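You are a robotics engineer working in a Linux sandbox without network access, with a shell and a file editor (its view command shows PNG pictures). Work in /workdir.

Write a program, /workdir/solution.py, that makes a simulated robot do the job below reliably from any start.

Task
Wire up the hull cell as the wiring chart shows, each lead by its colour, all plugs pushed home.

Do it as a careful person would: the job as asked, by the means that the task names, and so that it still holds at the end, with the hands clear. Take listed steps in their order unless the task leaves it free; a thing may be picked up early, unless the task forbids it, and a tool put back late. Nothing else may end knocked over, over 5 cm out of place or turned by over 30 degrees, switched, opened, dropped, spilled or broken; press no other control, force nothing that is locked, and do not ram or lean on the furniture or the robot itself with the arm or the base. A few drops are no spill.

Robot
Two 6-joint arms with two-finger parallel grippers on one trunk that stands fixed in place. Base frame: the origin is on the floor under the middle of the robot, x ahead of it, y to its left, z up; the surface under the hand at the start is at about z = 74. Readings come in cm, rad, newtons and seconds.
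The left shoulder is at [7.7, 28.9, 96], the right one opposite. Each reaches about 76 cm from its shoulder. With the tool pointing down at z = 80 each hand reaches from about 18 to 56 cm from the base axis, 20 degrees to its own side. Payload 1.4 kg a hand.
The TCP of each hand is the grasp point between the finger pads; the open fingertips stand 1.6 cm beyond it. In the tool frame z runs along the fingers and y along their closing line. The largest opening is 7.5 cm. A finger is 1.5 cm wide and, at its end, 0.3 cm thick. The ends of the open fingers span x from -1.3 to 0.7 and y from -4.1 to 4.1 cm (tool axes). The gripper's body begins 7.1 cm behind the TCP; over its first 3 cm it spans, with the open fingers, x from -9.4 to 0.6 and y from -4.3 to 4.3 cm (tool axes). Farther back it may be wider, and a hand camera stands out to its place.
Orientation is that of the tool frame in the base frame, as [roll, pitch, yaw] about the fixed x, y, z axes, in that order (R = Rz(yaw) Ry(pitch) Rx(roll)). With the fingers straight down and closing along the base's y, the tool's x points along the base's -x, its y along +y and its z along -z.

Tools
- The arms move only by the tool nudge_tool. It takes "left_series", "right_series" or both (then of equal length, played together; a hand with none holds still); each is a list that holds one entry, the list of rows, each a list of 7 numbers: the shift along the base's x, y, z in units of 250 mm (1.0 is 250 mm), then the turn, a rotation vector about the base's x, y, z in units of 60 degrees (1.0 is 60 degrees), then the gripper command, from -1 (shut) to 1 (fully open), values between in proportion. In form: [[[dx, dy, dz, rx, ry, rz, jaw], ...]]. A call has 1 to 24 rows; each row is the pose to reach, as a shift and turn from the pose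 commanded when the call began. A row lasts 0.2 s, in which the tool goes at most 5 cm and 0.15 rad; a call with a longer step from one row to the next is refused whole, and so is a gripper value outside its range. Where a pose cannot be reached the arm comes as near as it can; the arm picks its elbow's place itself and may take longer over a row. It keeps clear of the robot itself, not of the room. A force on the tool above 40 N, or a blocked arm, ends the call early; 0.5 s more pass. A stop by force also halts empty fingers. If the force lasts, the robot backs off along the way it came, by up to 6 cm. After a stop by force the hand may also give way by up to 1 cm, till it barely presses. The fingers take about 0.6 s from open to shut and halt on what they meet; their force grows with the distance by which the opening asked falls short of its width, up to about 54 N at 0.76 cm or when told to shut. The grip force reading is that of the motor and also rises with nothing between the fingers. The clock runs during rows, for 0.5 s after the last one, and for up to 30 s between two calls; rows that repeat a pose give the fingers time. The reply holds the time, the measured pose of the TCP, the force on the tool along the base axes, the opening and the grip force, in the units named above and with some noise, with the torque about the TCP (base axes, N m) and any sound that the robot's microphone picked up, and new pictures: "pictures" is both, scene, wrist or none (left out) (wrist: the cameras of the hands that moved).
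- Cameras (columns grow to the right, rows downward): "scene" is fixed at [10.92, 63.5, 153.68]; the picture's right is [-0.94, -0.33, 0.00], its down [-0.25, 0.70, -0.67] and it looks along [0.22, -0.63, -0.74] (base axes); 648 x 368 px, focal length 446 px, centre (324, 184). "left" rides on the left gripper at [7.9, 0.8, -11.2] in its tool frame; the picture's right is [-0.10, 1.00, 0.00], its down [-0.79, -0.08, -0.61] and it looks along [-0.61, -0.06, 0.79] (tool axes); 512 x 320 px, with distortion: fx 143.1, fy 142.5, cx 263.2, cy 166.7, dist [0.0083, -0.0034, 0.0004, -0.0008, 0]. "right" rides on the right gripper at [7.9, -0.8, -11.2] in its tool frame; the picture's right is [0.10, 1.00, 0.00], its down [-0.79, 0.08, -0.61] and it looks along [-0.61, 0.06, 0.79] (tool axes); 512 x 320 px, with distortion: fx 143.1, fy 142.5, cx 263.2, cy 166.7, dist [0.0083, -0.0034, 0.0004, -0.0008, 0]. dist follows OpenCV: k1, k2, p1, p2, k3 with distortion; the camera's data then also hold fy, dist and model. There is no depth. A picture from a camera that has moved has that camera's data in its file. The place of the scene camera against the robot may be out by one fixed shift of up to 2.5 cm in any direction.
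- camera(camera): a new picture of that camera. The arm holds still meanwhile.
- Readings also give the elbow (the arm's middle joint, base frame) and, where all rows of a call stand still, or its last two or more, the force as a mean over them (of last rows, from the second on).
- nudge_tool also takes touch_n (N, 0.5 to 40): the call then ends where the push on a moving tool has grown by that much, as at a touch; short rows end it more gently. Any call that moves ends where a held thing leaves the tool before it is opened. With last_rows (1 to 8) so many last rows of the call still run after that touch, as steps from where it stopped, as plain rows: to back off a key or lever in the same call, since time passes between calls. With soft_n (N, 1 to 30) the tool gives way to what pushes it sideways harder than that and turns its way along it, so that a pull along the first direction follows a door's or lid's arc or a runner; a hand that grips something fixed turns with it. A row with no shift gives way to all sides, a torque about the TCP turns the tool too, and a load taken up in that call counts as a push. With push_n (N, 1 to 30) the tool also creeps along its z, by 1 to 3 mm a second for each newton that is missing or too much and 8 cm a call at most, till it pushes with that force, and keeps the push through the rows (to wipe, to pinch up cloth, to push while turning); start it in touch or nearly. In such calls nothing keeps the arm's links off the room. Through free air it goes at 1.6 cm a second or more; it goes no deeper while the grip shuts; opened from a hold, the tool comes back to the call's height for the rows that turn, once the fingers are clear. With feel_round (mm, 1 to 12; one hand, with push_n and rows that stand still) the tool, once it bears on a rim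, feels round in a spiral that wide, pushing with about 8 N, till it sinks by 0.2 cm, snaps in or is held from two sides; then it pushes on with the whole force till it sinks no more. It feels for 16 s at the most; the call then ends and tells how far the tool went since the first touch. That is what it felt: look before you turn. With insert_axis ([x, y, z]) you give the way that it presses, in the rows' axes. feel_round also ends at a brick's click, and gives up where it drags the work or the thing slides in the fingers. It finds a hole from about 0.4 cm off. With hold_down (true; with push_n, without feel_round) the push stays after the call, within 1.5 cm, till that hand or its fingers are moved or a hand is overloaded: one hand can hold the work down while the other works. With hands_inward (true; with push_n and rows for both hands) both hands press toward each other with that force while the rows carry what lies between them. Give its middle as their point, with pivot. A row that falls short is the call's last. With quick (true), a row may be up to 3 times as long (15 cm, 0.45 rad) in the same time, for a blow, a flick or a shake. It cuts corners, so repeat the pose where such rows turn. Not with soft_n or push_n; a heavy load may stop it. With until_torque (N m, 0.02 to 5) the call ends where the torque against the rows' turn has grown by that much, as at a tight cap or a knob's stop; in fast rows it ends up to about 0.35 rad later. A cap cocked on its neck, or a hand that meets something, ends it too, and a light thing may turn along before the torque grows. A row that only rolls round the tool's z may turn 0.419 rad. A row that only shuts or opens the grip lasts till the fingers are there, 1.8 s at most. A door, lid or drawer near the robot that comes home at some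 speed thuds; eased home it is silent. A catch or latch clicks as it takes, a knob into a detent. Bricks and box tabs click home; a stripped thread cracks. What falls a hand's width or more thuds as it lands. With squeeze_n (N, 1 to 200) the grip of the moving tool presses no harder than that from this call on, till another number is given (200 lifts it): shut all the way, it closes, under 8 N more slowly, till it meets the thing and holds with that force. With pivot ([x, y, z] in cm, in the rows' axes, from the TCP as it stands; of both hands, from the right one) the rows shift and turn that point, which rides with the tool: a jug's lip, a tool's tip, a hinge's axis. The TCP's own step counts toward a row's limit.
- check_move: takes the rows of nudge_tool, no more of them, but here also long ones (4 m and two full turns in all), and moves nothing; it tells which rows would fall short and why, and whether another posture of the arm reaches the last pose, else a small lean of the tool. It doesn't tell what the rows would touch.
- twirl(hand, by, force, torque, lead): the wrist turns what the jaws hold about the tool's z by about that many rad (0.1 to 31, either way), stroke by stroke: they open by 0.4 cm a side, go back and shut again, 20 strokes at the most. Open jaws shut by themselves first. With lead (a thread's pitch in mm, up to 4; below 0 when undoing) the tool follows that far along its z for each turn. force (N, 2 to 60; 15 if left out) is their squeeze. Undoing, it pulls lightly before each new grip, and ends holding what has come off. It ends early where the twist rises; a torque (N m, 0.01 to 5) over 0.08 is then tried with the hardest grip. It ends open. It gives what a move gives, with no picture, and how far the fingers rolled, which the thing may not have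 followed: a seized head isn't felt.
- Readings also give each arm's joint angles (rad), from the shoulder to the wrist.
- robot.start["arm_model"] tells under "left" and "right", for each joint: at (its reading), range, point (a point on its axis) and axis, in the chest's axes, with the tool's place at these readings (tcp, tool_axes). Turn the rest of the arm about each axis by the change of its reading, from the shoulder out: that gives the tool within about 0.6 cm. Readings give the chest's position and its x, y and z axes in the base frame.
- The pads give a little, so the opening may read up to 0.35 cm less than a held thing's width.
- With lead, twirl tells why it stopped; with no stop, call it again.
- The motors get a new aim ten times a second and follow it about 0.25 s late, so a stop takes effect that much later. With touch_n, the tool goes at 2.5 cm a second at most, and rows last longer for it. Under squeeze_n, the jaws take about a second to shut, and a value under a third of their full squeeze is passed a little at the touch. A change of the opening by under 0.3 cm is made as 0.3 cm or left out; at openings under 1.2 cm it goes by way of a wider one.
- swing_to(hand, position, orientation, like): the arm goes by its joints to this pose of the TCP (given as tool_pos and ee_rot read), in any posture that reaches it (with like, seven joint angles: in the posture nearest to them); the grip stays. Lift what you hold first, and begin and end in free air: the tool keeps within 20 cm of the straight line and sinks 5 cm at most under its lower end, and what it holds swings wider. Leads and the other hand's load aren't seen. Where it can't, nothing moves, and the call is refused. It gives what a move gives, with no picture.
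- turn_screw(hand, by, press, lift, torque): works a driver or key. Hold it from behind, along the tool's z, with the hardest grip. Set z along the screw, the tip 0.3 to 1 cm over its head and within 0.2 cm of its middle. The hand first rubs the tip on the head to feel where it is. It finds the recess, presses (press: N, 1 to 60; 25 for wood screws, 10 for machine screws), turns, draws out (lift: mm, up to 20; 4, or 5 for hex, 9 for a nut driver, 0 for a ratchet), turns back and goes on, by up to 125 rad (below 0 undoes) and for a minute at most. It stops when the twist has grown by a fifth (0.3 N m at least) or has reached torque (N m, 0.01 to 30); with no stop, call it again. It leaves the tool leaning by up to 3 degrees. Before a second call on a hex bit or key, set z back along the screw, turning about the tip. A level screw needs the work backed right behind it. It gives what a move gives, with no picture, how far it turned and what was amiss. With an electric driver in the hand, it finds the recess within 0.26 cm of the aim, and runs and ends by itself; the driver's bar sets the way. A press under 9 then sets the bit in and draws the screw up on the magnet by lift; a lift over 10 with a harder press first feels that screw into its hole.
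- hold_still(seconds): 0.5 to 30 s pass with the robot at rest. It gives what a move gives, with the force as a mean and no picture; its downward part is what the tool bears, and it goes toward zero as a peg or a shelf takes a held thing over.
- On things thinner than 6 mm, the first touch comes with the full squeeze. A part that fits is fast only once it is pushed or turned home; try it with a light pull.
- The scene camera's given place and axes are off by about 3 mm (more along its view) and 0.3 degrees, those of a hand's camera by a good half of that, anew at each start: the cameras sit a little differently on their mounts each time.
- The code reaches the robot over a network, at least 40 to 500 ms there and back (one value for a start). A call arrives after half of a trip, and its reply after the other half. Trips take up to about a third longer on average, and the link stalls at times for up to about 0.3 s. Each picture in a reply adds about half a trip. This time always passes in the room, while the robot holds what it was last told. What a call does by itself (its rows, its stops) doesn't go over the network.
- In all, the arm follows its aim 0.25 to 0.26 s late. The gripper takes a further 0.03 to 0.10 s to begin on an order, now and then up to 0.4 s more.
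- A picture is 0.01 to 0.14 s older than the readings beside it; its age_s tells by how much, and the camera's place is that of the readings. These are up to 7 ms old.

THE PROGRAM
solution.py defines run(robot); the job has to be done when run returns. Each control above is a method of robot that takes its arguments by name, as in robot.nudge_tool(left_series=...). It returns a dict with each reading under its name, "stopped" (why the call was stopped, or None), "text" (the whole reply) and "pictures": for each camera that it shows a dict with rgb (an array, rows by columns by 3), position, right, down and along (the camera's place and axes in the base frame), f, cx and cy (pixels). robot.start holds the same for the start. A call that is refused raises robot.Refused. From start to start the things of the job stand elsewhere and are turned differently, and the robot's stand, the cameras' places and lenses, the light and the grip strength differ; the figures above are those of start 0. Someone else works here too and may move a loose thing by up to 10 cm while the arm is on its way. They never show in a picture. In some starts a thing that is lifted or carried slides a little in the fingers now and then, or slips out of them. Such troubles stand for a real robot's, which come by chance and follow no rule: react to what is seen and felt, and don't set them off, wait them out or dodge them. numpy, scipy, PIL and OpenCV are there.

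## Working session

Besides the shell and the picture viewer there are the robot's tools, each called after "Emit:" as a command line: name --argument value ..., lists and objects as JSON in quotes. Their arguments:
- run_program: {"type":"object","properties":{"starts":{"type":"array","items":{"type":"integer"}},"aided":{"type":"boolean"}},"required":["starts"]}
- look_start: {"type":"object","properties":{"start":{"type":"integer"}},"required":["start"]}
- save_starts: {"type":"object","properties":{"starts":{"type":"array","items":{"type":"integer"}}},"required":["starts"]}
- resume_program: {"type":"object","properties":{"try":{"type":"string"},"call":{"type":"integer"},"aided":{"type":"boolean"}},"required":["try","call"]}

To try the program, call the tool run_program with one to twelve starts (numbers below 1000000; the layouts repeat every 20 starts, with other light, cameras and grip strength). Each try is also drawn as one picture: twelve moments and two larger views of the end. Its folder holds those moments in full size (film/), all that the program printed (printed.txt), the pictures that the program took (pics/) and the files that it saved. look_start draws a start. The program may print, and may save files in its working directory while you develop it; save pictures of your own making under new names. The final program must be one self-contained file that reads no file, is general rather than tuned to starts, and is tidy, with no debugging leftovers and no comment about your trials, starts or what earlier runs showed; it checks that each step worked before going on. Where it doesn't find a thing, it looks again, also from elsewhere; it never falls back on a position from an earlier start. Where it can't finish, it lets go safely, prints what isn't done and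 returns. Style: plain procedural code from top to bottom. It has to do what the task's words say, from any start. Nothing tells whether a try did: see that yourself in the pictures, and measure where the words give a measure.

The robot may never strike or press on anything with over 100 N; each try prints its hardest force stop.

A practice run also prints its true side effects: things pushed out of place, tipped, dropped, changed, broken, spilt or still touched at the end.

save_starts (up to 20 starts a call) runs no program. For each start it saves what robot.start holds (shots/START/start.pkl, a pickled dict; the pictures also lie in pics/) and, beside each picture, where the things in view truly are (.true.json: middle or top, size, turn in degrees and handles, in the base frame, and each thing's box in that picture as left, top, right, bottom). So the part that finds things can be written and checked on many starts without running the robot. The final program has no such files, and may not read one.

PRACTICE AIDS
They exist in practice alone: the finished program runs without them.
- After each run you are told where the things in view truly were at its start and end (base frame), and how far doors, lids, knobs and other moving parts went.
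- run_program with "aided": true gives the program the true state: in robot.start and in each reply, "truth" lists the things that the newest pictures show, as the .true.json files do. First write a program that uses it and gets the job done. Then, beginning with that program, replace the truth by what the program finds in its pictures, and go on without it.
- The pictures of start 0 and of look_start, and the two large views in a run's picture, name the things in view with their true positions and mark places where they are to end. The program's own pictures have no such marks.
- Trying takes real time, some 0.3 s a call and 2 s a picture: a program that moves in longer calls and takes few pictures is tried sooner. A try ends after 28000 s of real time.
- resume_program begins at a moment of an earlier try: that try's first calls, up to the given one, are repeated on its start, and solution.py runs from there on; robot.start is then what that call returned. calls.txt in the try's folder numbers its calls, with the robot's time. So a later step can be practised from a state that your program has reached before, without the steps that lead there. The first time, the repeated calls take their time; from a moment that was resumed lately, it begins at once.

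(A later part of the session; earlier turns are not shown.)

```bash
cd /workdir; ls; ls parts dev runs; wc -l parts/* dev/*; cat mk.sh
```

```text
__pycache__
dev
mk.sh
parts
pics
runs
shots
solution.py
start0
tmp
dev:
ba.py
ba2.py
ba3.py
base.py
dbg.py
e1.py
e2.py
e3.py
e4.py
e5.py
kin.py
lib.py
mont.py
reach.py
t1.py
t10.py
t11.py
t12.py
t13.py
t14.py
t15.py
t2.py
t3.py
t4.py
t5.py
t6.py
t7.py
t8.py
t9.py
vis.py
x1.py
x2.py
x3.py

parts:
a_head.py
b_shapes.py
c_vision.py
d_devices.py
e_plugs.py
f_motion.py
g_survey.py
h_pick.py

runs:
002_start1
003_start0
004_start0
004_start1
004_start4
004_start7
005_start0
005_start4
006_start0
007_start9
008_start1
009_start1
010_start1
011_start1
012_start1
013_start1
014_start0
015_start0
016_start0
017_start0
018_start0
  231 parts/a_head.py
   21 parts/b_shapes.py
  129 parts/c_vision.py
  156 parts/d_devices.py
   89 parts/e_plugs.py
  182 parts/f_motion.py
   44 parts/g_survey.py
   17 parts/h_pick.py
   63 dev/ba.py
   23 dev/ba2.py
   32 dev/ba3.py
   36 dev/base.py
   87 dev/dbg.py
   21 dev/e1.py
   12 dev/e2.py
   18 dev/e3.py
   17 dev/e4.py
   14 dev/e5.py
   31 dev/kin.py
   35 dev/lib.py
   16 dev/mont.py
   14 dev/reach.py
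   13 dev/t1.py
   37 dev/t10.py
    7 dev/t11.py
   12 dev/t12.py
   28 dev/t13.py
   21 dev/t14.py
   25 dev/t15.py
    6 dev/t2.py
   12 dev/t3.py
   18 dev/t4.py
   20 dev/t5.py
   16 dev/t6.py
    8 dev/t7.py
   13 dev/t8.py
   22 dev/t9.py
   27 dev/vis.py
   10 dev/x1.py
   36 dev/x2.py
   21 dev/x3.py
 1640 total
#!/bin/bash
cd /workdir; cat parts/[a-y]_*.py dev/dbg.py dev/$1.py > solution.py; python -m py_compile solution.py
```

```bash
cd /workdir; cat parts/a_head.py parts/b_shapes.py parts/c_vision.py
```

```text
"""Wire up the Hull cell: put both plugs of each lead into the sockets that the chart names.

Lengths are in cm, angles in rad, poses are 4 x 4 matrices in the base frame. A plug's frame has its
origin in the middle of the body and x along the pin. A device's frame has its origin on the table
under the middle of the front panel and x pointing into the device.
"""
import itertools

import cv2
import numpy as np
from scipy import ndimage
from scipy.linalg import block_diag
from scipy.optimize import least_squares
from scipy.spatial.transform import Rotation

DEG = np.pi / 180
HANDS = ("left", "right")
SIDE = {"left": 1, "right": -1}
OTHER = {"left": "right", "right": "left"}
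TABLE = 74.0

# The wiring chart, left socket first. Each socket is ringed in the colour of its lead.
CHART = {"black": ("MINUS", "CATHODE"), "blue": ("HEAT", "HEATER"),
         "yellow": ("ANODE", "OUT"), "red": ("PLUS", "IN")}
LEAD_LENGTH = {"black": 42.0, "blue": 42.0, "yellow": 34.0, "red": 50.0}
# Depth, width and height of each device.
DEVICES = {"rectifier": (16.0, 18.0, 10.3), "hull cell": (12.0, 17.0, 14.2), "ammeter": (11.0, 12.5, 12.8)}
# Device, ring colour and distance to the left of the panel's middle.
SOCKETS = {"MINUS": ("rectifier", "black", 5.5), "HEAT": ("rectifier", "blue", 0.0),
           "PLUS": ("rectifier", "red", -5.5), "CATHODE": ("hull cell", "black", 5.5),
           "HEATER": ("hull cell", "blue", 0.0), "ANODE": ("hull cell", "yellow", -5.5),
           "OUT": ("ammeter", "yellow", 3.0), "IN": ("ammeter", "red", -3.0)}
SOCKET_HEIGHT = 4.2
RING_RADIUS = 1.0
BODY = 1.6      # half the length of a plug's body
HALF = 0.7      # half its width
PIN = 1.4       # length of the pin
SLEEVE = 1.2    # length of the sleeve round the cord
SLAB = (np.eye(4), (-20, -44, 79), (16.3, 44, 86))    # the robot's own deck, which overhangs the table

JOINTS = [0, 1, 3, 4, 5, 6]
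FRICTION = np.array([0.006, 0.014, 0.006, 0.009, 0.012, 0.006])    # how far each joint trails its aim
STIFFNESS = np.array([80.0, 80.0, 80.0, 12.0, 12.0, 12.0])         # N m per rad
BACKLASH = np.array([0.18, 0.0, 0.0, 0.03, 0.06, 0.08]) * DEG      # how far each joint trails its reading
SLACK = np.array([0.1, 0.12, 0.15, 0.25, 0.3, 0.3]) * DEG          # what is left unexplained in a posture


# ---------------------------------------------------------------- geometry

def turn(vector):
    return cv2.Rodrigues(np.asarray(vector, float))[0]


def turn_vector(rotation):
    return cv2.Rodrigues(np.ascontiguousarray(rotation))[0].ravel()


def pose(position=(0, 0, 0), rotation=np.eye(3)):
    matrix = np.eye(4)
    matrix[:3, :3], matrix[:3, 3] = rotation, position
    return matrix


def flat_pose(x, y, z, yaw):
    return pose((x, y, z), turn((0, 0, yaw)))


def inverse(frame):
    return pose(-frame[:3, 3] @ frame[:3, :3], frame[:3, :3].T)


def carry(frame, points):
    return np.asarray(points, float) @ frame[:3, :3].T + frame[:3, 3]


def shifted(frame, shift):
    return pose(frame[:3, 3] + shift, frame[:3, :3])


def difference(goal, frame):
    """Shift and rotation vector that take frame to goal."""
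    return np.r_[goal[:3, 3] - frame[:3, 3], turn_vector(goal[:3, :3] @ frame[:3, :3].T)]


def between(frame, goal, share):
    step = difference(goal, frame) * share
    return pose(frame[:3, 3] + step[:3], turn(step[3:]) @ frame[:3, :3])


def heading(frame):
    return np.arctan2(frame[1, 0], frame[0, 0])


def wrapped(angle):
    return (angle + np.pi) % (2 * np.pi) - np.pi


def hand_pose(position, yaw=0.0, tilt=0.0, lean=0.0):
    """Fingers down, tilted forward, leant about the forward line, then turned by yaw."""
    return pose(position, turn((0, 0, yaw)) @ turn((lean, 0, 0)) @ turn((0, -tilt, 0)) @ np.diag([-1.0, 1, -1]))


def box_distance(points, box):
    """Signed distance of points from a box given as (frame, low corner, high corner)."""
    frame, low, high = box
    local = carry(inverse(frame), points)
    out = np.maximum(np.subtract(low, local), np.subtract(local, high))
    return np.linalg.norm(np.maximum(out, 0), axis=-1) + np.minimum(out.max(-1), 0)


def box_hides(eye, points, box):
    """Which points lie behind the box when seen from eye."""
    frame, low, high = box
    start = carry(inverse(frame), eye)
    ray = carry(inverse(frame), points) - start + 1e-9
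    a, b = (low - start) / ray, (high - start) / ray
    enter, leave = np.minimum(a, b).max(-1), np.maximum(a, b).min(-1)
    return (enter < leave) & (enter < 1) & (leave > 0)


# ---------------------------------------------------------------- arm model

def forward(arm, joints):
    """Tool pose, and a point on and the direction of each joint's axis."""
    rotation, shift = np.eye(3), np.zeros(3)
    points, axes = np.empty((6, 3)), np.empty((6, 3))
    for j in range(6):
        points[j], axes[j] = rotation @ arm["points"][j] + shift, rotation @ arm["axes"][j]
        step = turn(axes[j] * (joints[j] - arm["at"][j]))
        rotation, shift = step @ rotation, step @ (shift - points[j]) + points[j]
    return pose(shift, rotation) @ arm["tool"], points, axes


def jacobian(arm, joints):
    tool, points, axes = forward(arm, joints)
    return tool, np.vstack([np.cross(axes, tool[:3, 3] - points).T, axes.T])


def solve(arm, goal, joints):
    """Joint angles that put the tool at goal, starting the search from joints; or None."""
    weight = np.array([0.05, 0.05, 0.05, 1, 1, 1])
    for _ in range(25):
        tool, slope = jacobian(arm, joints)
        error, slope = difference(goal, tool) * weight, slope * weight[:, None]
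        if np.abs(error).max() < 1e-4:
            return joints
        step = np.linalg.solve(slope.T @ slope + 3e-4 * np.eye(6), slope.T @ error)
        new = np.clip(joints + step * min(1, 0.7 / np.abs(step).max()), arm["low"] - 0.1, arm["high"] + 0.1)
        if np.abs(new - joints).max() < 0.05 * min(np.abs(error).max(), 0.1):
            return None
        joints = new
    return None


def read_pose(reply, hand):
    return pose(reply[hand + "_tool_pos"], Rotation.from_euler("xyz", reply[hand + "_ee_rot"]).as_matrix())


def new_arm(start, hand):
    model = start["arm_model"][hand]
    chest = pose(start["chest position"], np.array(start["chest axes"]).T)
    axes = np.array(model["axis"])[JOINTS] @ chest[:3, :3].T
    low, high = np.array(model["range"])[JOINTS].T
    tool_axes = Rotation.from_matrix(np.array(model["tool_axes"]).T).as_matrix()
    picture = start["pictures"][hand]
    camera_axes = np.array([picture["right"], picture["down"], picture["along"]]).T
    camera = pose(picture["position"], Rotation.from_matrix(camera_axes).as_matrix())
    return {"at": np.array(model["at"])[JOINTS], "low": low, "high": high,
            "points": carry(chest, np.array(model["point"])[JOINTS]),
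            "axes": axes / np.linalg.norm(axes, axis=1, keepdims=True),
            "tool": chest @ pose(model["tcp"], tool_axes),
            "mount": inverse(read_pose(start, hand)) @ camera,
            "joints": np.array(start[hand + "_joint angles"])[JOINTS],
            "aim": np.array(start[hand + "_joint angles"])[JOINTS], "lash": np.zeros(6), "slack": np.zeros(6), "opening": start[hand + "_finger_gap"], "held": None}


def new_job(robot):
    """All that is known. The state holds each arm's joint offsets and shift, and each device's x, y and yaw."""
    spread = np.tile(np.r_[np.array([0.7, 1, 1, 3, 2, 4]) * DEG, 0.7, 0.7, 0.6], 2)
    job = {"robot": robot, "arms": {hand: new_arm(robot.start, hand) for hand in HANDS},
           "state": np.zeros(27), "covariance": np.diag(np.r_[spread, np.tile([30, 30, 1], 3)] ** 2),
           "found": set(), "plugged": {}, "loose": []}
    take_in(job, robot.start)
    return job


def take_in(job, reply):
    """Store a reply; the joint angles are refined by the tool's pose, which is read more finely."""
    job["reply"] = reply
    for hand, arm in job["arms"].items():
        joints = np.array(reply[hand + "_joint angles"])[JOINTS]
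        tool, slope = jacobian(arm, joints)
        weight = np.array([0.3, 0.3, 0.3, 1, 1, 1])
        slope, error = slope * weight[:, None], difference(read_pose(reply, hand), tool) * weight
        joints = joints + np.linalg.solve(slope.T @ slope + 0.1 * np.eye(6), slope.T @ error)
        arm["lash"] = np.clip(arm["lash"] - (joints - arm["joints"]), -BACKLASH, BACKLASH)
        arm["joints"], arm["gap"] = joints, reply[hand + "_finger_gap"]


def arm_part(hand):
    return slice(9 * HANDS.index(hand), 9 * HANDS.index(hand) + 9)


def device_part(device):
    return slice(18 + 3 * list(DEVICES).index(device), 21 + 3 * list(DEVICES).index(device))


def true_pose(job, hand, joints, state):
    errors = state[arm_part(hand)]
    return shifted(forward(job["arms"][hand], joints + errors[:6])[0], errors[6:])


def tool_pose(job, hand):
    """Where the tool truly is."""
    arm = job["arms"][hand]
    return true_pose(job, hand, arm["joints"] + arm["lash"] + arm["slack"], job["state"])


def device_pose(state, device):
    x, y, yaw = state[device_part(device)]
    return flat_pose(x, y, TABLE, yaw)


def socket_pose(state, socket):
    device, _, offset = SOCKETS[socket]
    return device_pose(state, device) @ pose((0, offset, SOCKET_HEIGHT))


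def sockets_of(device):
    return [socket for socket in SOCKETS if SOCKETS[socket][0] == device]


# ---------------------------------------------------------------- shapes

def circle(x, radius, count=16):
    angles = np.arange(count) * 2 * np.pi / count
    return np.c_[np.full(count, x), radius * np.cos(angles), radius * np.sin(angles)]


def plug_shape():
    """The corners of a plug's two convex parts: the body with its rounded edges, and the sleeve."""
    signs = np.array(list(itertools.product((-1, 1), repeat=3)))
    body = np.vstack([signs * (np.array([BODY, HALF, HALF]) - 0.15 * (1 - row)) for row in np.eye(3)])
    return [body, np.vstack([circle(-BODY, 0.5), circle(-BODY - SLEEVE, 0.28)])]


def finger_shape(gap):
    """The corners of the convex parts of the fingers in the tool frame: both tips, then both roots."""
    tip = [(0.7, 0.0, 1.6), (0.7, 0.25, 1.6), (-1.3, 0.1, 1.6), (0.45, 0.85, -0.75), (-3.2, 0.2, -0.75)]
    root = [(0.45, 0.85, -0.75), (-3.2, 0.2, -0.75), (0.45, 2.8, -5.0), (0.7, 2.6, -7.0), (-9.4, 0.2, -4.8)]
    return [(np.array(part) + (0, gap / 2, 0)) * (1, side, 1) for part in (tip, root) for side in (1, -1)]


# ---------------------------------------------------------------- pictures

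def new_view(job, hand, picture):
    """A hand camera's picture with its pose and colour maps.

    "tone" is near 1 on a lead's colour whatever the shade; "level" mixes linearly and serves for edges.
    """
    rgb = picture["rgb"].astype(np.float32)
    grey = rgb.mean(2)
    low, high = np.percentile(grey, (55, 95))
    red, green, blue = np.moveaxis(rgb / np.median(rgb[(grey >= low) & (grey <= high)], axis=0), 2, 0)
    top = np.maximum(np.maximum(red, green), blue)
    level = {"red": red - np.maximum(green, blue), "yellow": np.minimum(red, green) - blue,
             "blue": blue - 0.75 * red - 0.25 * green, "black": 1 - (red + green + blue) / 3}
    tone = {colour: np.clip((level[colour] / (top + 0.08) - floor) / 0.25, 0, 1)
            for colour, floor in (("red", 0.22), ("yellow", 0.2), ("blue", 0.2))}
    tone["black"] = np.clip((0.66 - top) / 0.24, 0, 1) * (1 - np.max(list(tone.values()), axis=0))
    arm, tool = job["arms"][hand], tool_pose(job, hand)
    return {"hand": hand, "lens": picture, "tone": tone, "level": level, "bright": top, "gap": arm["gap"],
            "tool": tool, "camera": tool @ arm["mount"]}


def project(lens, camera, points):
    local = (points - camera[:3, 3]) @ camera[:3, :3]
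    depth = np.maximum(local[..., 2], 1e-2)
    a, b = local[..., 0] / depth, local[..., 1] / depth
    k1, k2, p1, p2, k3 = lens["dist"]
    r2 = np.minimum(a * a + b * b, 6)
    scale = 1 + r2 * (k1 + r2 * (k2 + r2 * k3))
    return np.stack([lens["cx"] + lens["f"] * (a * scale + 2 * p1 * a * b + p2 * (r2 + 2 * a * a)),
                     lens["cy"] + lens["fy"] * (b * scale + 2 * p2 * a * b + p1 * (r2 + 2 * b * b))], -1)


def pixels_of(view, points):
    return project(view["lens"], view["camera"], points)


def rays_of(view, pixels):
    """Base frame directions through pixels, scaled to unit depth."""
    lens = view["lens"]
    matrix = np.array([[lens["f"], 0, lens["cx"]], [0, lens["fy"], lens["cy"]], [0, 0, 1]])
    plain = cv2.undistortPoints(np.asarray(pixels, float)[:, None], matrix, np.asarray(lens["dist"], float))[:, 0]
    return np.c_[plain, np.ones(len(plain))] @ view["camera"][:3, :3].T


def sample(image, pixels, beyond=0.0):
    return ndimage.map_coordinates(image, [pixels[..., 1], pixels[..., 0]], order=1, cval=beyond)


def outline(pixels):
    return pixels[cv2.convexHull(pixels.astype(np.float32), returnPoints=False).ravel()]


def outlines(view, frame, parts):
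    return [outline(pixels_of(view, carry(frame, part))) for part in parts]


def sides(polygon):
    """Each side's length and outward normal."""
    side = np.roll(polygon, -1, 0) - polygon
    length = np.hypot(*side.T) + 1e-9
    return length, np.c_[side[:, 1], -side[:, 0]] / length[:, None]


def outside(polygons, pixels):
    """How far pixels lie outside a union of convex polygons (below 0: inside)."""
    distance = np.full(pixels.shape[:-1], 1e3)
    for polygon in polygons:
        normals = sides(polygon)[1]
        distance = np.minimum(distance, (pixels @ normals.T - (polygon * normals).sum(1)).max(-1))
    return distance


def rim(polygons):
    """Points about a pixel apart round the union of polygons, with their outward normals."""
    points, normals = [], []
    for polygon in polygons:
        length, normal = sides(polygon)
        ends = np.cumsum(length)
        spots = np.linspace(0, ends[-1], int(np.clip(ends[-1], 16, 200)), endpoint=False)
        side = np.searchsorted(ends, spots)
        back = (ends[side] - spots) / length[side]
        points.append(polygon[side] * back[:, None] + np.roll(polygon, -1, 0)[side] * (1 - back[:, None]))
        normals.append(normal[side])
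    points, normals = np.vstack(points), np.vstack(normals)
    free = outside(polygons, points + normals) > 0.3
    return points[free], normals[free]


def edges_near(view, colour, polygons, covers, reach):
    """Where the colour ends, within reach of the polygons' rim and clear of the covers."""
    points, normals = rim(polygons)
    steps = np.arange(-reach - 1, reach + 1.01, 0.5)
    profile = sample(view["level"][colour], points[:, None] + normals[:, None] * steps[:, None], np.nan)
    fall = np.nan_to_num(profile[:, :-2] - profile[:, 2:])
    best = fall[:, 1:-1].argmax(1) + 1
    before, peak, after = (fall[np.arange(len(fall)), best + k] for k in (-1, 0, 1))
    offset = steps[best + 1] + 0.25 * (after - before) / np.maximum(2 * peak - before - after, 1e-6)
    edges = points + normals * offset[:, None]
    good = (peak >= np.maximum(before, after)) & (peak > 0.035)
    good &= sample(view["tone"][colour], edges - 1.5 * normals) > 0.3
    good &= sample(view["tone"][colour], edges + 2 * normals, 1.0) < (0.9 if colour == "black" else 0.6)
    return edges[good & (np.minimum(outside(covers, edges), outside(covers, edges + 1.5 * normals)) > 1)]


def fit_outline(view, colour, shape, guess, spread, covers, reaches=(2.5, 1.5, 1.5)):
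    """Fit the numbers that shape() turns into polygons to the colour's edges.

    Returns the numbers, their covariance and how many edge points agree, or None.
    """
    guess, spread = np.r_[guess, -0.6], np.r_[spread, 0.25]    # the last number: blur makes things look smaller
    change = np.zeros(len(guess))

    def misfit(change):
        numbers = guess + change * spread
        error = (outside(shape(numbers[:-1]), edges) - numbers[-1]) / 0.4
        return np.r_[error / (1 + error ** 2) ** 0.35, change]

    for reach in reaches:
        edges = edges_near(view, colour, shape((guess + change * spread)[:-1]), covers, reach)
        if len(edges) < 6:
            return None
        result = least_squares(misfit, change, method="lm", xtol=1e-3, ftol=1e-3, max_nfev=100)
        change = result.x
    covariance = np.linalg.inv(result.jac.T @ result.jac) * np.outer(spread, spread)
    agree = int((np.abs(result.fun[:len(edges)]) < 1.1).sum())
    return (guess + change * spread)[:-1], covariance[:-1, :-1], agree
```

```bash
cd /workdir; cat parts/d_devices.py parts/e_plugs.py
```

```text
# ---------------------------------------------------------------- finding the sockets

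def hand_covers(view):
    """The parts of a picture that the camera's own gripper hides."""
    rail = np.array(list(itertools.product((-9.4, 1.5), (-4.6, 4.6), (-7.0, -10.0))))
    return outlines(view, view["tool"], finger_shape(view["gap"]) + [rail])


def plug_covers(view, frames):
    return [polygon for frame in frames for polygon in outlines(view, frame, plug_shape())]


def ring_match(view, colour, inner, outer):
    """How much more of the colour there is at the inner pixels than at the outer ones."""
    return sample(view["tone"][colour], inner).mean(-1) - sample(view["tone"][colour], outer).mean(-1)


def search_device(view, device):
    """The pose in which the device's panel best matches the picture, or None."""
    rings = [SOCKETS[socket][1:] for socket in sockets_of(device)]
    seeds = []
    for colour, offset in rings:
        if colour != "black":
            smooth = cv2.GaussianBlur(view["tone"][colour], (0, 0), 3)
            rows, columns = np.nonzero((smooth > 0.3) & (smooth >= ndimage.maximum_filter(smooth, 5)))
            if len(rows):
                rays = rays_of(view, np.c_[columns, rows])
                spots = (view["camera"][:3, 3] + rays[:, None] * np.geomspace(8, 55, 50)[:, None]).reshape(-1, 3)
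                spots = spots[(np.abs(spots[:, 2] - TABLE - SOCKET_HEIGHT) < 4) & (np.abs(spots[:, 0] - 50) < 20)]
                for yaw in np.arange(-48, 49, 8) * DEG:
                    middle = spots - offset * np.array([-np.sin(yaw), np.cos(yaw), 0])
                    seeds.append(np.c_[middle, np.full(len(spots), yaw)])
    if not sum(map(len, seeds)):
        return None

    def score(guesses):
        left = np.c_[-np.sin(guesses[:, 3]), np.cos(guesses[:, 3]), np.zeros(len(guesses))]

        def pixels(spots):
            return pixels_of(view, guesses[:, None, :3] + left[:, None] * spots[:, 1:2] + spots * (0, 0, 1))

        matches = [ring_match(view, colour, pixels(circle(0, 0.65, 8) + (0, offset, 0)),
                              pixels(circle(0, 1.5, 8) + (0, offset, 0))) for colour, offset in rings]
        panel = np.array([(0, offset + side, -1.5) for _, offset in rings for side in (-2.2, 2.2)])
        dark = sample(view["tone"]["black"], pixels(panel), 0.5).mean(-1)
        return (np.min(matches, axis=0) + np.mean(matches, axis=0)) / 2 - (1 - dark if device == "ammeter" else dark) / 2

    guesses = np.vstack(seeds)
    scatter = np.random.default_rng(0).normal(size=(1, 100, 4)) * (0.25, 0.25, 0.15, 3 * DEG)
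    for keep in (20, 5, 2):
        best = guesses[np.argsort(-score(guesses))[:keep]]
        guesses = np.vstack([best, (best[:, None] + scatter).reshape(-1, 4)])
    scores = score(guesses)
    note("search", device, scores.max())
    x, y, z, yaw = guesses[scores.argmax()]
    return flat_pose(x, y, z - SOCKET_HEIGHT, yaw) if scores.max() > 0.55 else None


def measure_ring(view, socket, frame, covers, reach):
    """The pixel of a socket's middle, expected at frame, with its covariance; or None."""
    colour, eye = SOCKETS[socket][1], carry(inverse(frame), view["camera"][:3, 3])
    if -eye[0] < 0.45 * np.linalg.norm(eye) or (frame[:3, 3] - view["camera"][:3, 3]) @ view["camera"][:3, 2] < 4:
        return None
    middle = pixels_of(view, frame[:3, 3])
    edge, inner, outer = (pixels_of(view, carry(frame, circle(0, radius, 24))) for radius in (RING_RADIUS, 0.65, 1.45))
    size = np.array(view["bright"].shape[::-1])
    if (outer < 0).any() or (outer >= size).any():
        return None
    inner, outer = (points[outside(covers, points) > 1.5] for points in (inner, outer))
    if min(len(inner), len(outer)) < 6:
        return None
    shifts = np.array(list(itertools.product(range(-reach, reach + 1), repeat=2)), float)
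    match = ring_match(view, colour, inner + shifts[:, None], outer + shifts[:, None])
    if match.max() < 0.5:
        return None
    shift = shifts[match > match.max() - 0.05].mean(0)
    fit = fit_outline(view, colour, lambda n: [outline(middle + n[:2] + n[2] * (edge - middle))],
                      np.r_[shift, 1], (2, 2, 0.03), covers)
    if fit is None or abs(fit[0][2] - 1) > 0.2 or fit[2] < max(8, 0.2 * sides(outline(edge))[0].sum()):
        return None
    return middle + fit[0][:2], fit[1][:2, :2] + 0.2 ** 2 * np.eye(2)


def absorb(job, sightings, prior, covariance):
    """Correct the joint offsets and the devices' poses by the ring pixels measured in some pictures.

    Each picture has its own play in the joints. Rings that don't agree with the rest are struck out.
    """
    prior = np.r_[prior, np.zeros(6 * len(sightings))]
    covariance = block_diag(covariance, np.diag(np.tile(SLACK, len(sightings)) ** 2))
    state = np.r_[job["state"], prior[27:]]

    def predict(state):
        pixels = []
        for (hand, joints, lens, rings), slack in zip(sightings, state[27:].reshape(-1, 6)):
            camera = true_pose(job, hand, joints + slack, state) @ job["arms"][hand]["mount"]
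            pixels += [project(lens, camera, socket_pose(state, socket)[:3, 3]) for socket in rings]
        return np.concatenate(pixels)

    while entries := [(rings, socket) for *_, rings in sightings for socket in rings]:
        seen = np.concatenate([rings[socket][0] for rings, socket in entries])
        noise = block_diag(*[rings[socket][1] for rings, socket in entries])
        for _ in range(3):
            expected = predict(state)
            slope = np.array([predict(state + 1e-4 * row) - expected for row in np.eye(len(state))]).T / 1e-4
            surprise = seen - expected + slope @ (state - prior)
            weight = np.linalg.inv(slope @ covariance @ slope.T + noise)
            state = prior + covariance @ slope.T @ weight @ surprise
        misfit = (np.abs(weight @ surprise) / np.sqrt(np.diag(weight))).reshape(-1, 2).max(1)
        note("absorb", [e[1] for e in entries], misfit.round(1))
        if misfit.max() < 4.5:
            job["state"], job["arms"][sightings[-1][0]]["slack"] = state[:27], state[-6:]
            job["covariance"] = (covariance - covariance @ slope.T @ weight @ slope @ covariance)[:27, :27]
            return
        rings, socket = entries[misfit.argmax()]
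        del rings[socket]


def place_device(job, device, frame):
    """Take frame as the device's rough pose and forget what was known of it."""
    part = device_part(device)
    job["state"][part] = frame[0, 3], frame[1, 3], heading(frame)
    job["covariance"][part, :] = job["covariance"][:, part] = 0
    job["covariance"][part, part] = np.diag([10.0, 10.0, 0.5]) ** 2
    job["found"].add(device)


def sight_sockets(job, view, search=()):
    """Measure the free sockets in view and learn from them; the devices named in search may be anywhere."""
    held = job["arms"][view["hand"]]["held"]
    plugs = [seated_pose(job, socket) for socket in job["plugged"]] + ([view["tool"] @ held["grip"]] if held else [])
    covers = hand_covers(view) + plug_covers(view, plugs)
    rings = {}
    for device in DEVICES:
        frame = search_device(view, device) if device in search else None
        if frame is not None and device not in job["found"]:
            place_device(job, device, frame)
        if device in job["found"]:
            frame = device_pose(job["state"], device) if frame is None else frame
            for socket in sockets_of(device):
                spot = frame @ pose((0, SOCKETS[socket][2], SOCKET_HEIGHT))
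                ring = None if socket in job["plugged"] else measure_ring(view, socket, spot, covers, 6)
                if ring is not None:
                    rings[socket] = ring
    arm = job["arms"][view["hand"]]
    sighting = (view["hand"], arm["joints"] + arm["lash"], view["lens"], rings)
    absorb(job, [sighting], job["state"], job["covariance"])
    view["tool"] = tool_pose(job, view["hand"])
    view["camera"] = view["tool"] @ arm["mount"]
    return sighting


def seated_pose(job, socket):
    return socket_pose(job["state"], socket) @ pose((-BODY, 0, 0))


# ---------------------------------------------------------------- finding the plugs

def device_boxes(job):
    return [(device_pose(job["state"], device), (0, -width / 2, 0), (depth, width / 2, height))
            for device, (depth, width, height) in DEVICES.items() if device in job["found"]]


def table_map(job, view, colour):
    """Points a plug's middle could be at, whether the camera sees them, and how much colour they show."""
    spots = np.stack(np.meshgrid(np.arange(10, 66, 0.25), np.arange(-55, 65, 0.25), TABLE + HALF, indexing="ij"), -1)
    spots, eye = spots[:, :, 0], view["camera"][:3, 3]
    free = np.full(view["bright"].shape, 1, np.float32)
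    for polygon in hand_covers(view):
        cv2.fillConvexPoly(free, polygon.round().astype(np.int32), 0)
    pixels = pixels_of(view, spots)
    distance = np.linalg.norm(spots - eye, axis=-1)
    seen = (sample(cv2.erode(free, np.ones((7, 7))), pixels) > 0.9) & (distance < 50)
    seen &= (spots - eye) @ view["camera"][:3, 2] > 0.35 * distance
    for box in device_boxes(job) + [SLAB]:
        seen &= ~box_hides(eye, spots, box)
    return spots, seen, sample(view["tone"][colour], pixels)


def match_plug(view, colour, spot, yaws, covers):
    """The score and pose of the plug lying near spot that best matches the picture."""
    scale = view["lens"]["f"] / ((spot - view["camera"][:3, 3]) @ view["camera"][:3, 2])
    shifts = np.array(list(itertools.product(np.arange(-0.6, 0.61, 0.2), repeat=2))) * scale
    body = np.array(list(itertools.product((-1.2, -0.4, 0.4, 1.2), (-0.45, 0.45), (-0.45, 0.45))))
    neck = np.array([(-BODY - 0.4, 0, 0), (-BODY - 0.8, 0, 0), (-BODY - SLEEVE, 0, 0)])
    tone, best = view["tone"][colour], (-1, None, None)
    for yaw in yaws:
        frame = flat_pose(*spot, yaw)
        points, normals = rim(outlines(view, frame, plug_shape()))
        around = (points + normals * max(0.3 * scale, 1.5))[::len(points) // 30 + 1]
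        around = around[outside(covers, around) > 2]
        if len(around) > 8:
            inside, sleeve = (sample(tone, pixels_of(view, carry(frame, part)) + shifts[:, None]).mean(1)
                              for part in (body, neck))
            score = 0.8 * inside + 0.2 * sleeve - sample(tone, around + shifts[:, None]).mean(1)
            best = max(best, (score.max(), yaw, shifts[score.argmax()]), key=lambda entry: entry[0])
    if best[1] is None:
        return -1, None
    ray = rays_of(view, [pixels_of(view, spot) + best[2]])[0]
    eye = view["camera"][:3, 3]
    return best[0], flat_pose(*(eye + ray * (spot[2] - eye[2]) / ray[2]), best[1])


def fit_plug(view, colour, frame, spread, covers):
    """Refine a plug's pose; spread is the doubt in its shifts and turns, about its own axes."""
    def moved(numbers):
        return frame @ pose(numbers[:3], turn(numbers[3:]))

    fit = fit_outline(view, colour, lambda numbers: outlines(view, moved(numbers), plug_shape()),
                      np.zeros(6), spread, covers)
    if fit is None:
        return None
    points = rim(outlines(view, moved(fit[0]), plug_shape()))[0]
    return {"colour": colour, "pose": moved(fit[0]), "doubt": np.sqrt(np.diag(fit[1])),
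            "share": fit[2] / max((outside(covers, points) > 2.5).sum(), 12)}


def has_cord(view, colour, frame):
    """Whether the colour goes on behind the sleeve and stops before the pin."""
    angles = np.linspace(-1.2, 1.2, 25)
    fan = np.c_[np.cos(angles), np.sin(angles), np.full(25, -0.15)]
    behind = [sample(view["tone"][colour], pixels_of(view, carry(frame, fan * (-radius, radius, radius)
                                                                 - (BODY + SLEEVE, 0, 0))), 0.5).max()
              for radius in (1.0, 2.0, 3.0)]
    return np.mean(behind)


def plugs_in(job, view, colour, near=None):
    """The plugs of a colour that lie on the table in this picture, or only those close to near."""
    spots, seen, tone = table_map(job, view, colour)
    heap = cv2.GaussianBlur(tone, (0, 0), 2.4)
    peak = heap - cv2.GaussianBlur(tone, (0, 0), 8)
    seen &= (heap > 0.55) & (peak > 0.25) & (peak >= ndimage.maximum_filter(peak, 13))
    if near is not None:
        seen &= np.linalg.norm(spots - near, axis=-1) < 4
    covers, plugs = hand_covers(view), []
    for spot in spots[seen][np.argsort(-peak[seen])][:8]:
        score, frame = match_plug(view, colour, spot, np.arange(0, 360, 15) * DEG, covers)
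        plug = fit_plug(view, colour, frame, (0.6, 0.6, 0.15, 0.03, 0.04, 0.2), covers) if score > 0.55 else None
        note("plug", colour, spot, score, plug and plug["share"], plug and has_cord(view, colour, plug["pose"]), plug)
        if plug and plug["share"] > 0.5 and has_cord(view, colour, plug["pose"]) > 0.3:
            plugs.append(plug)
    return plugs
```

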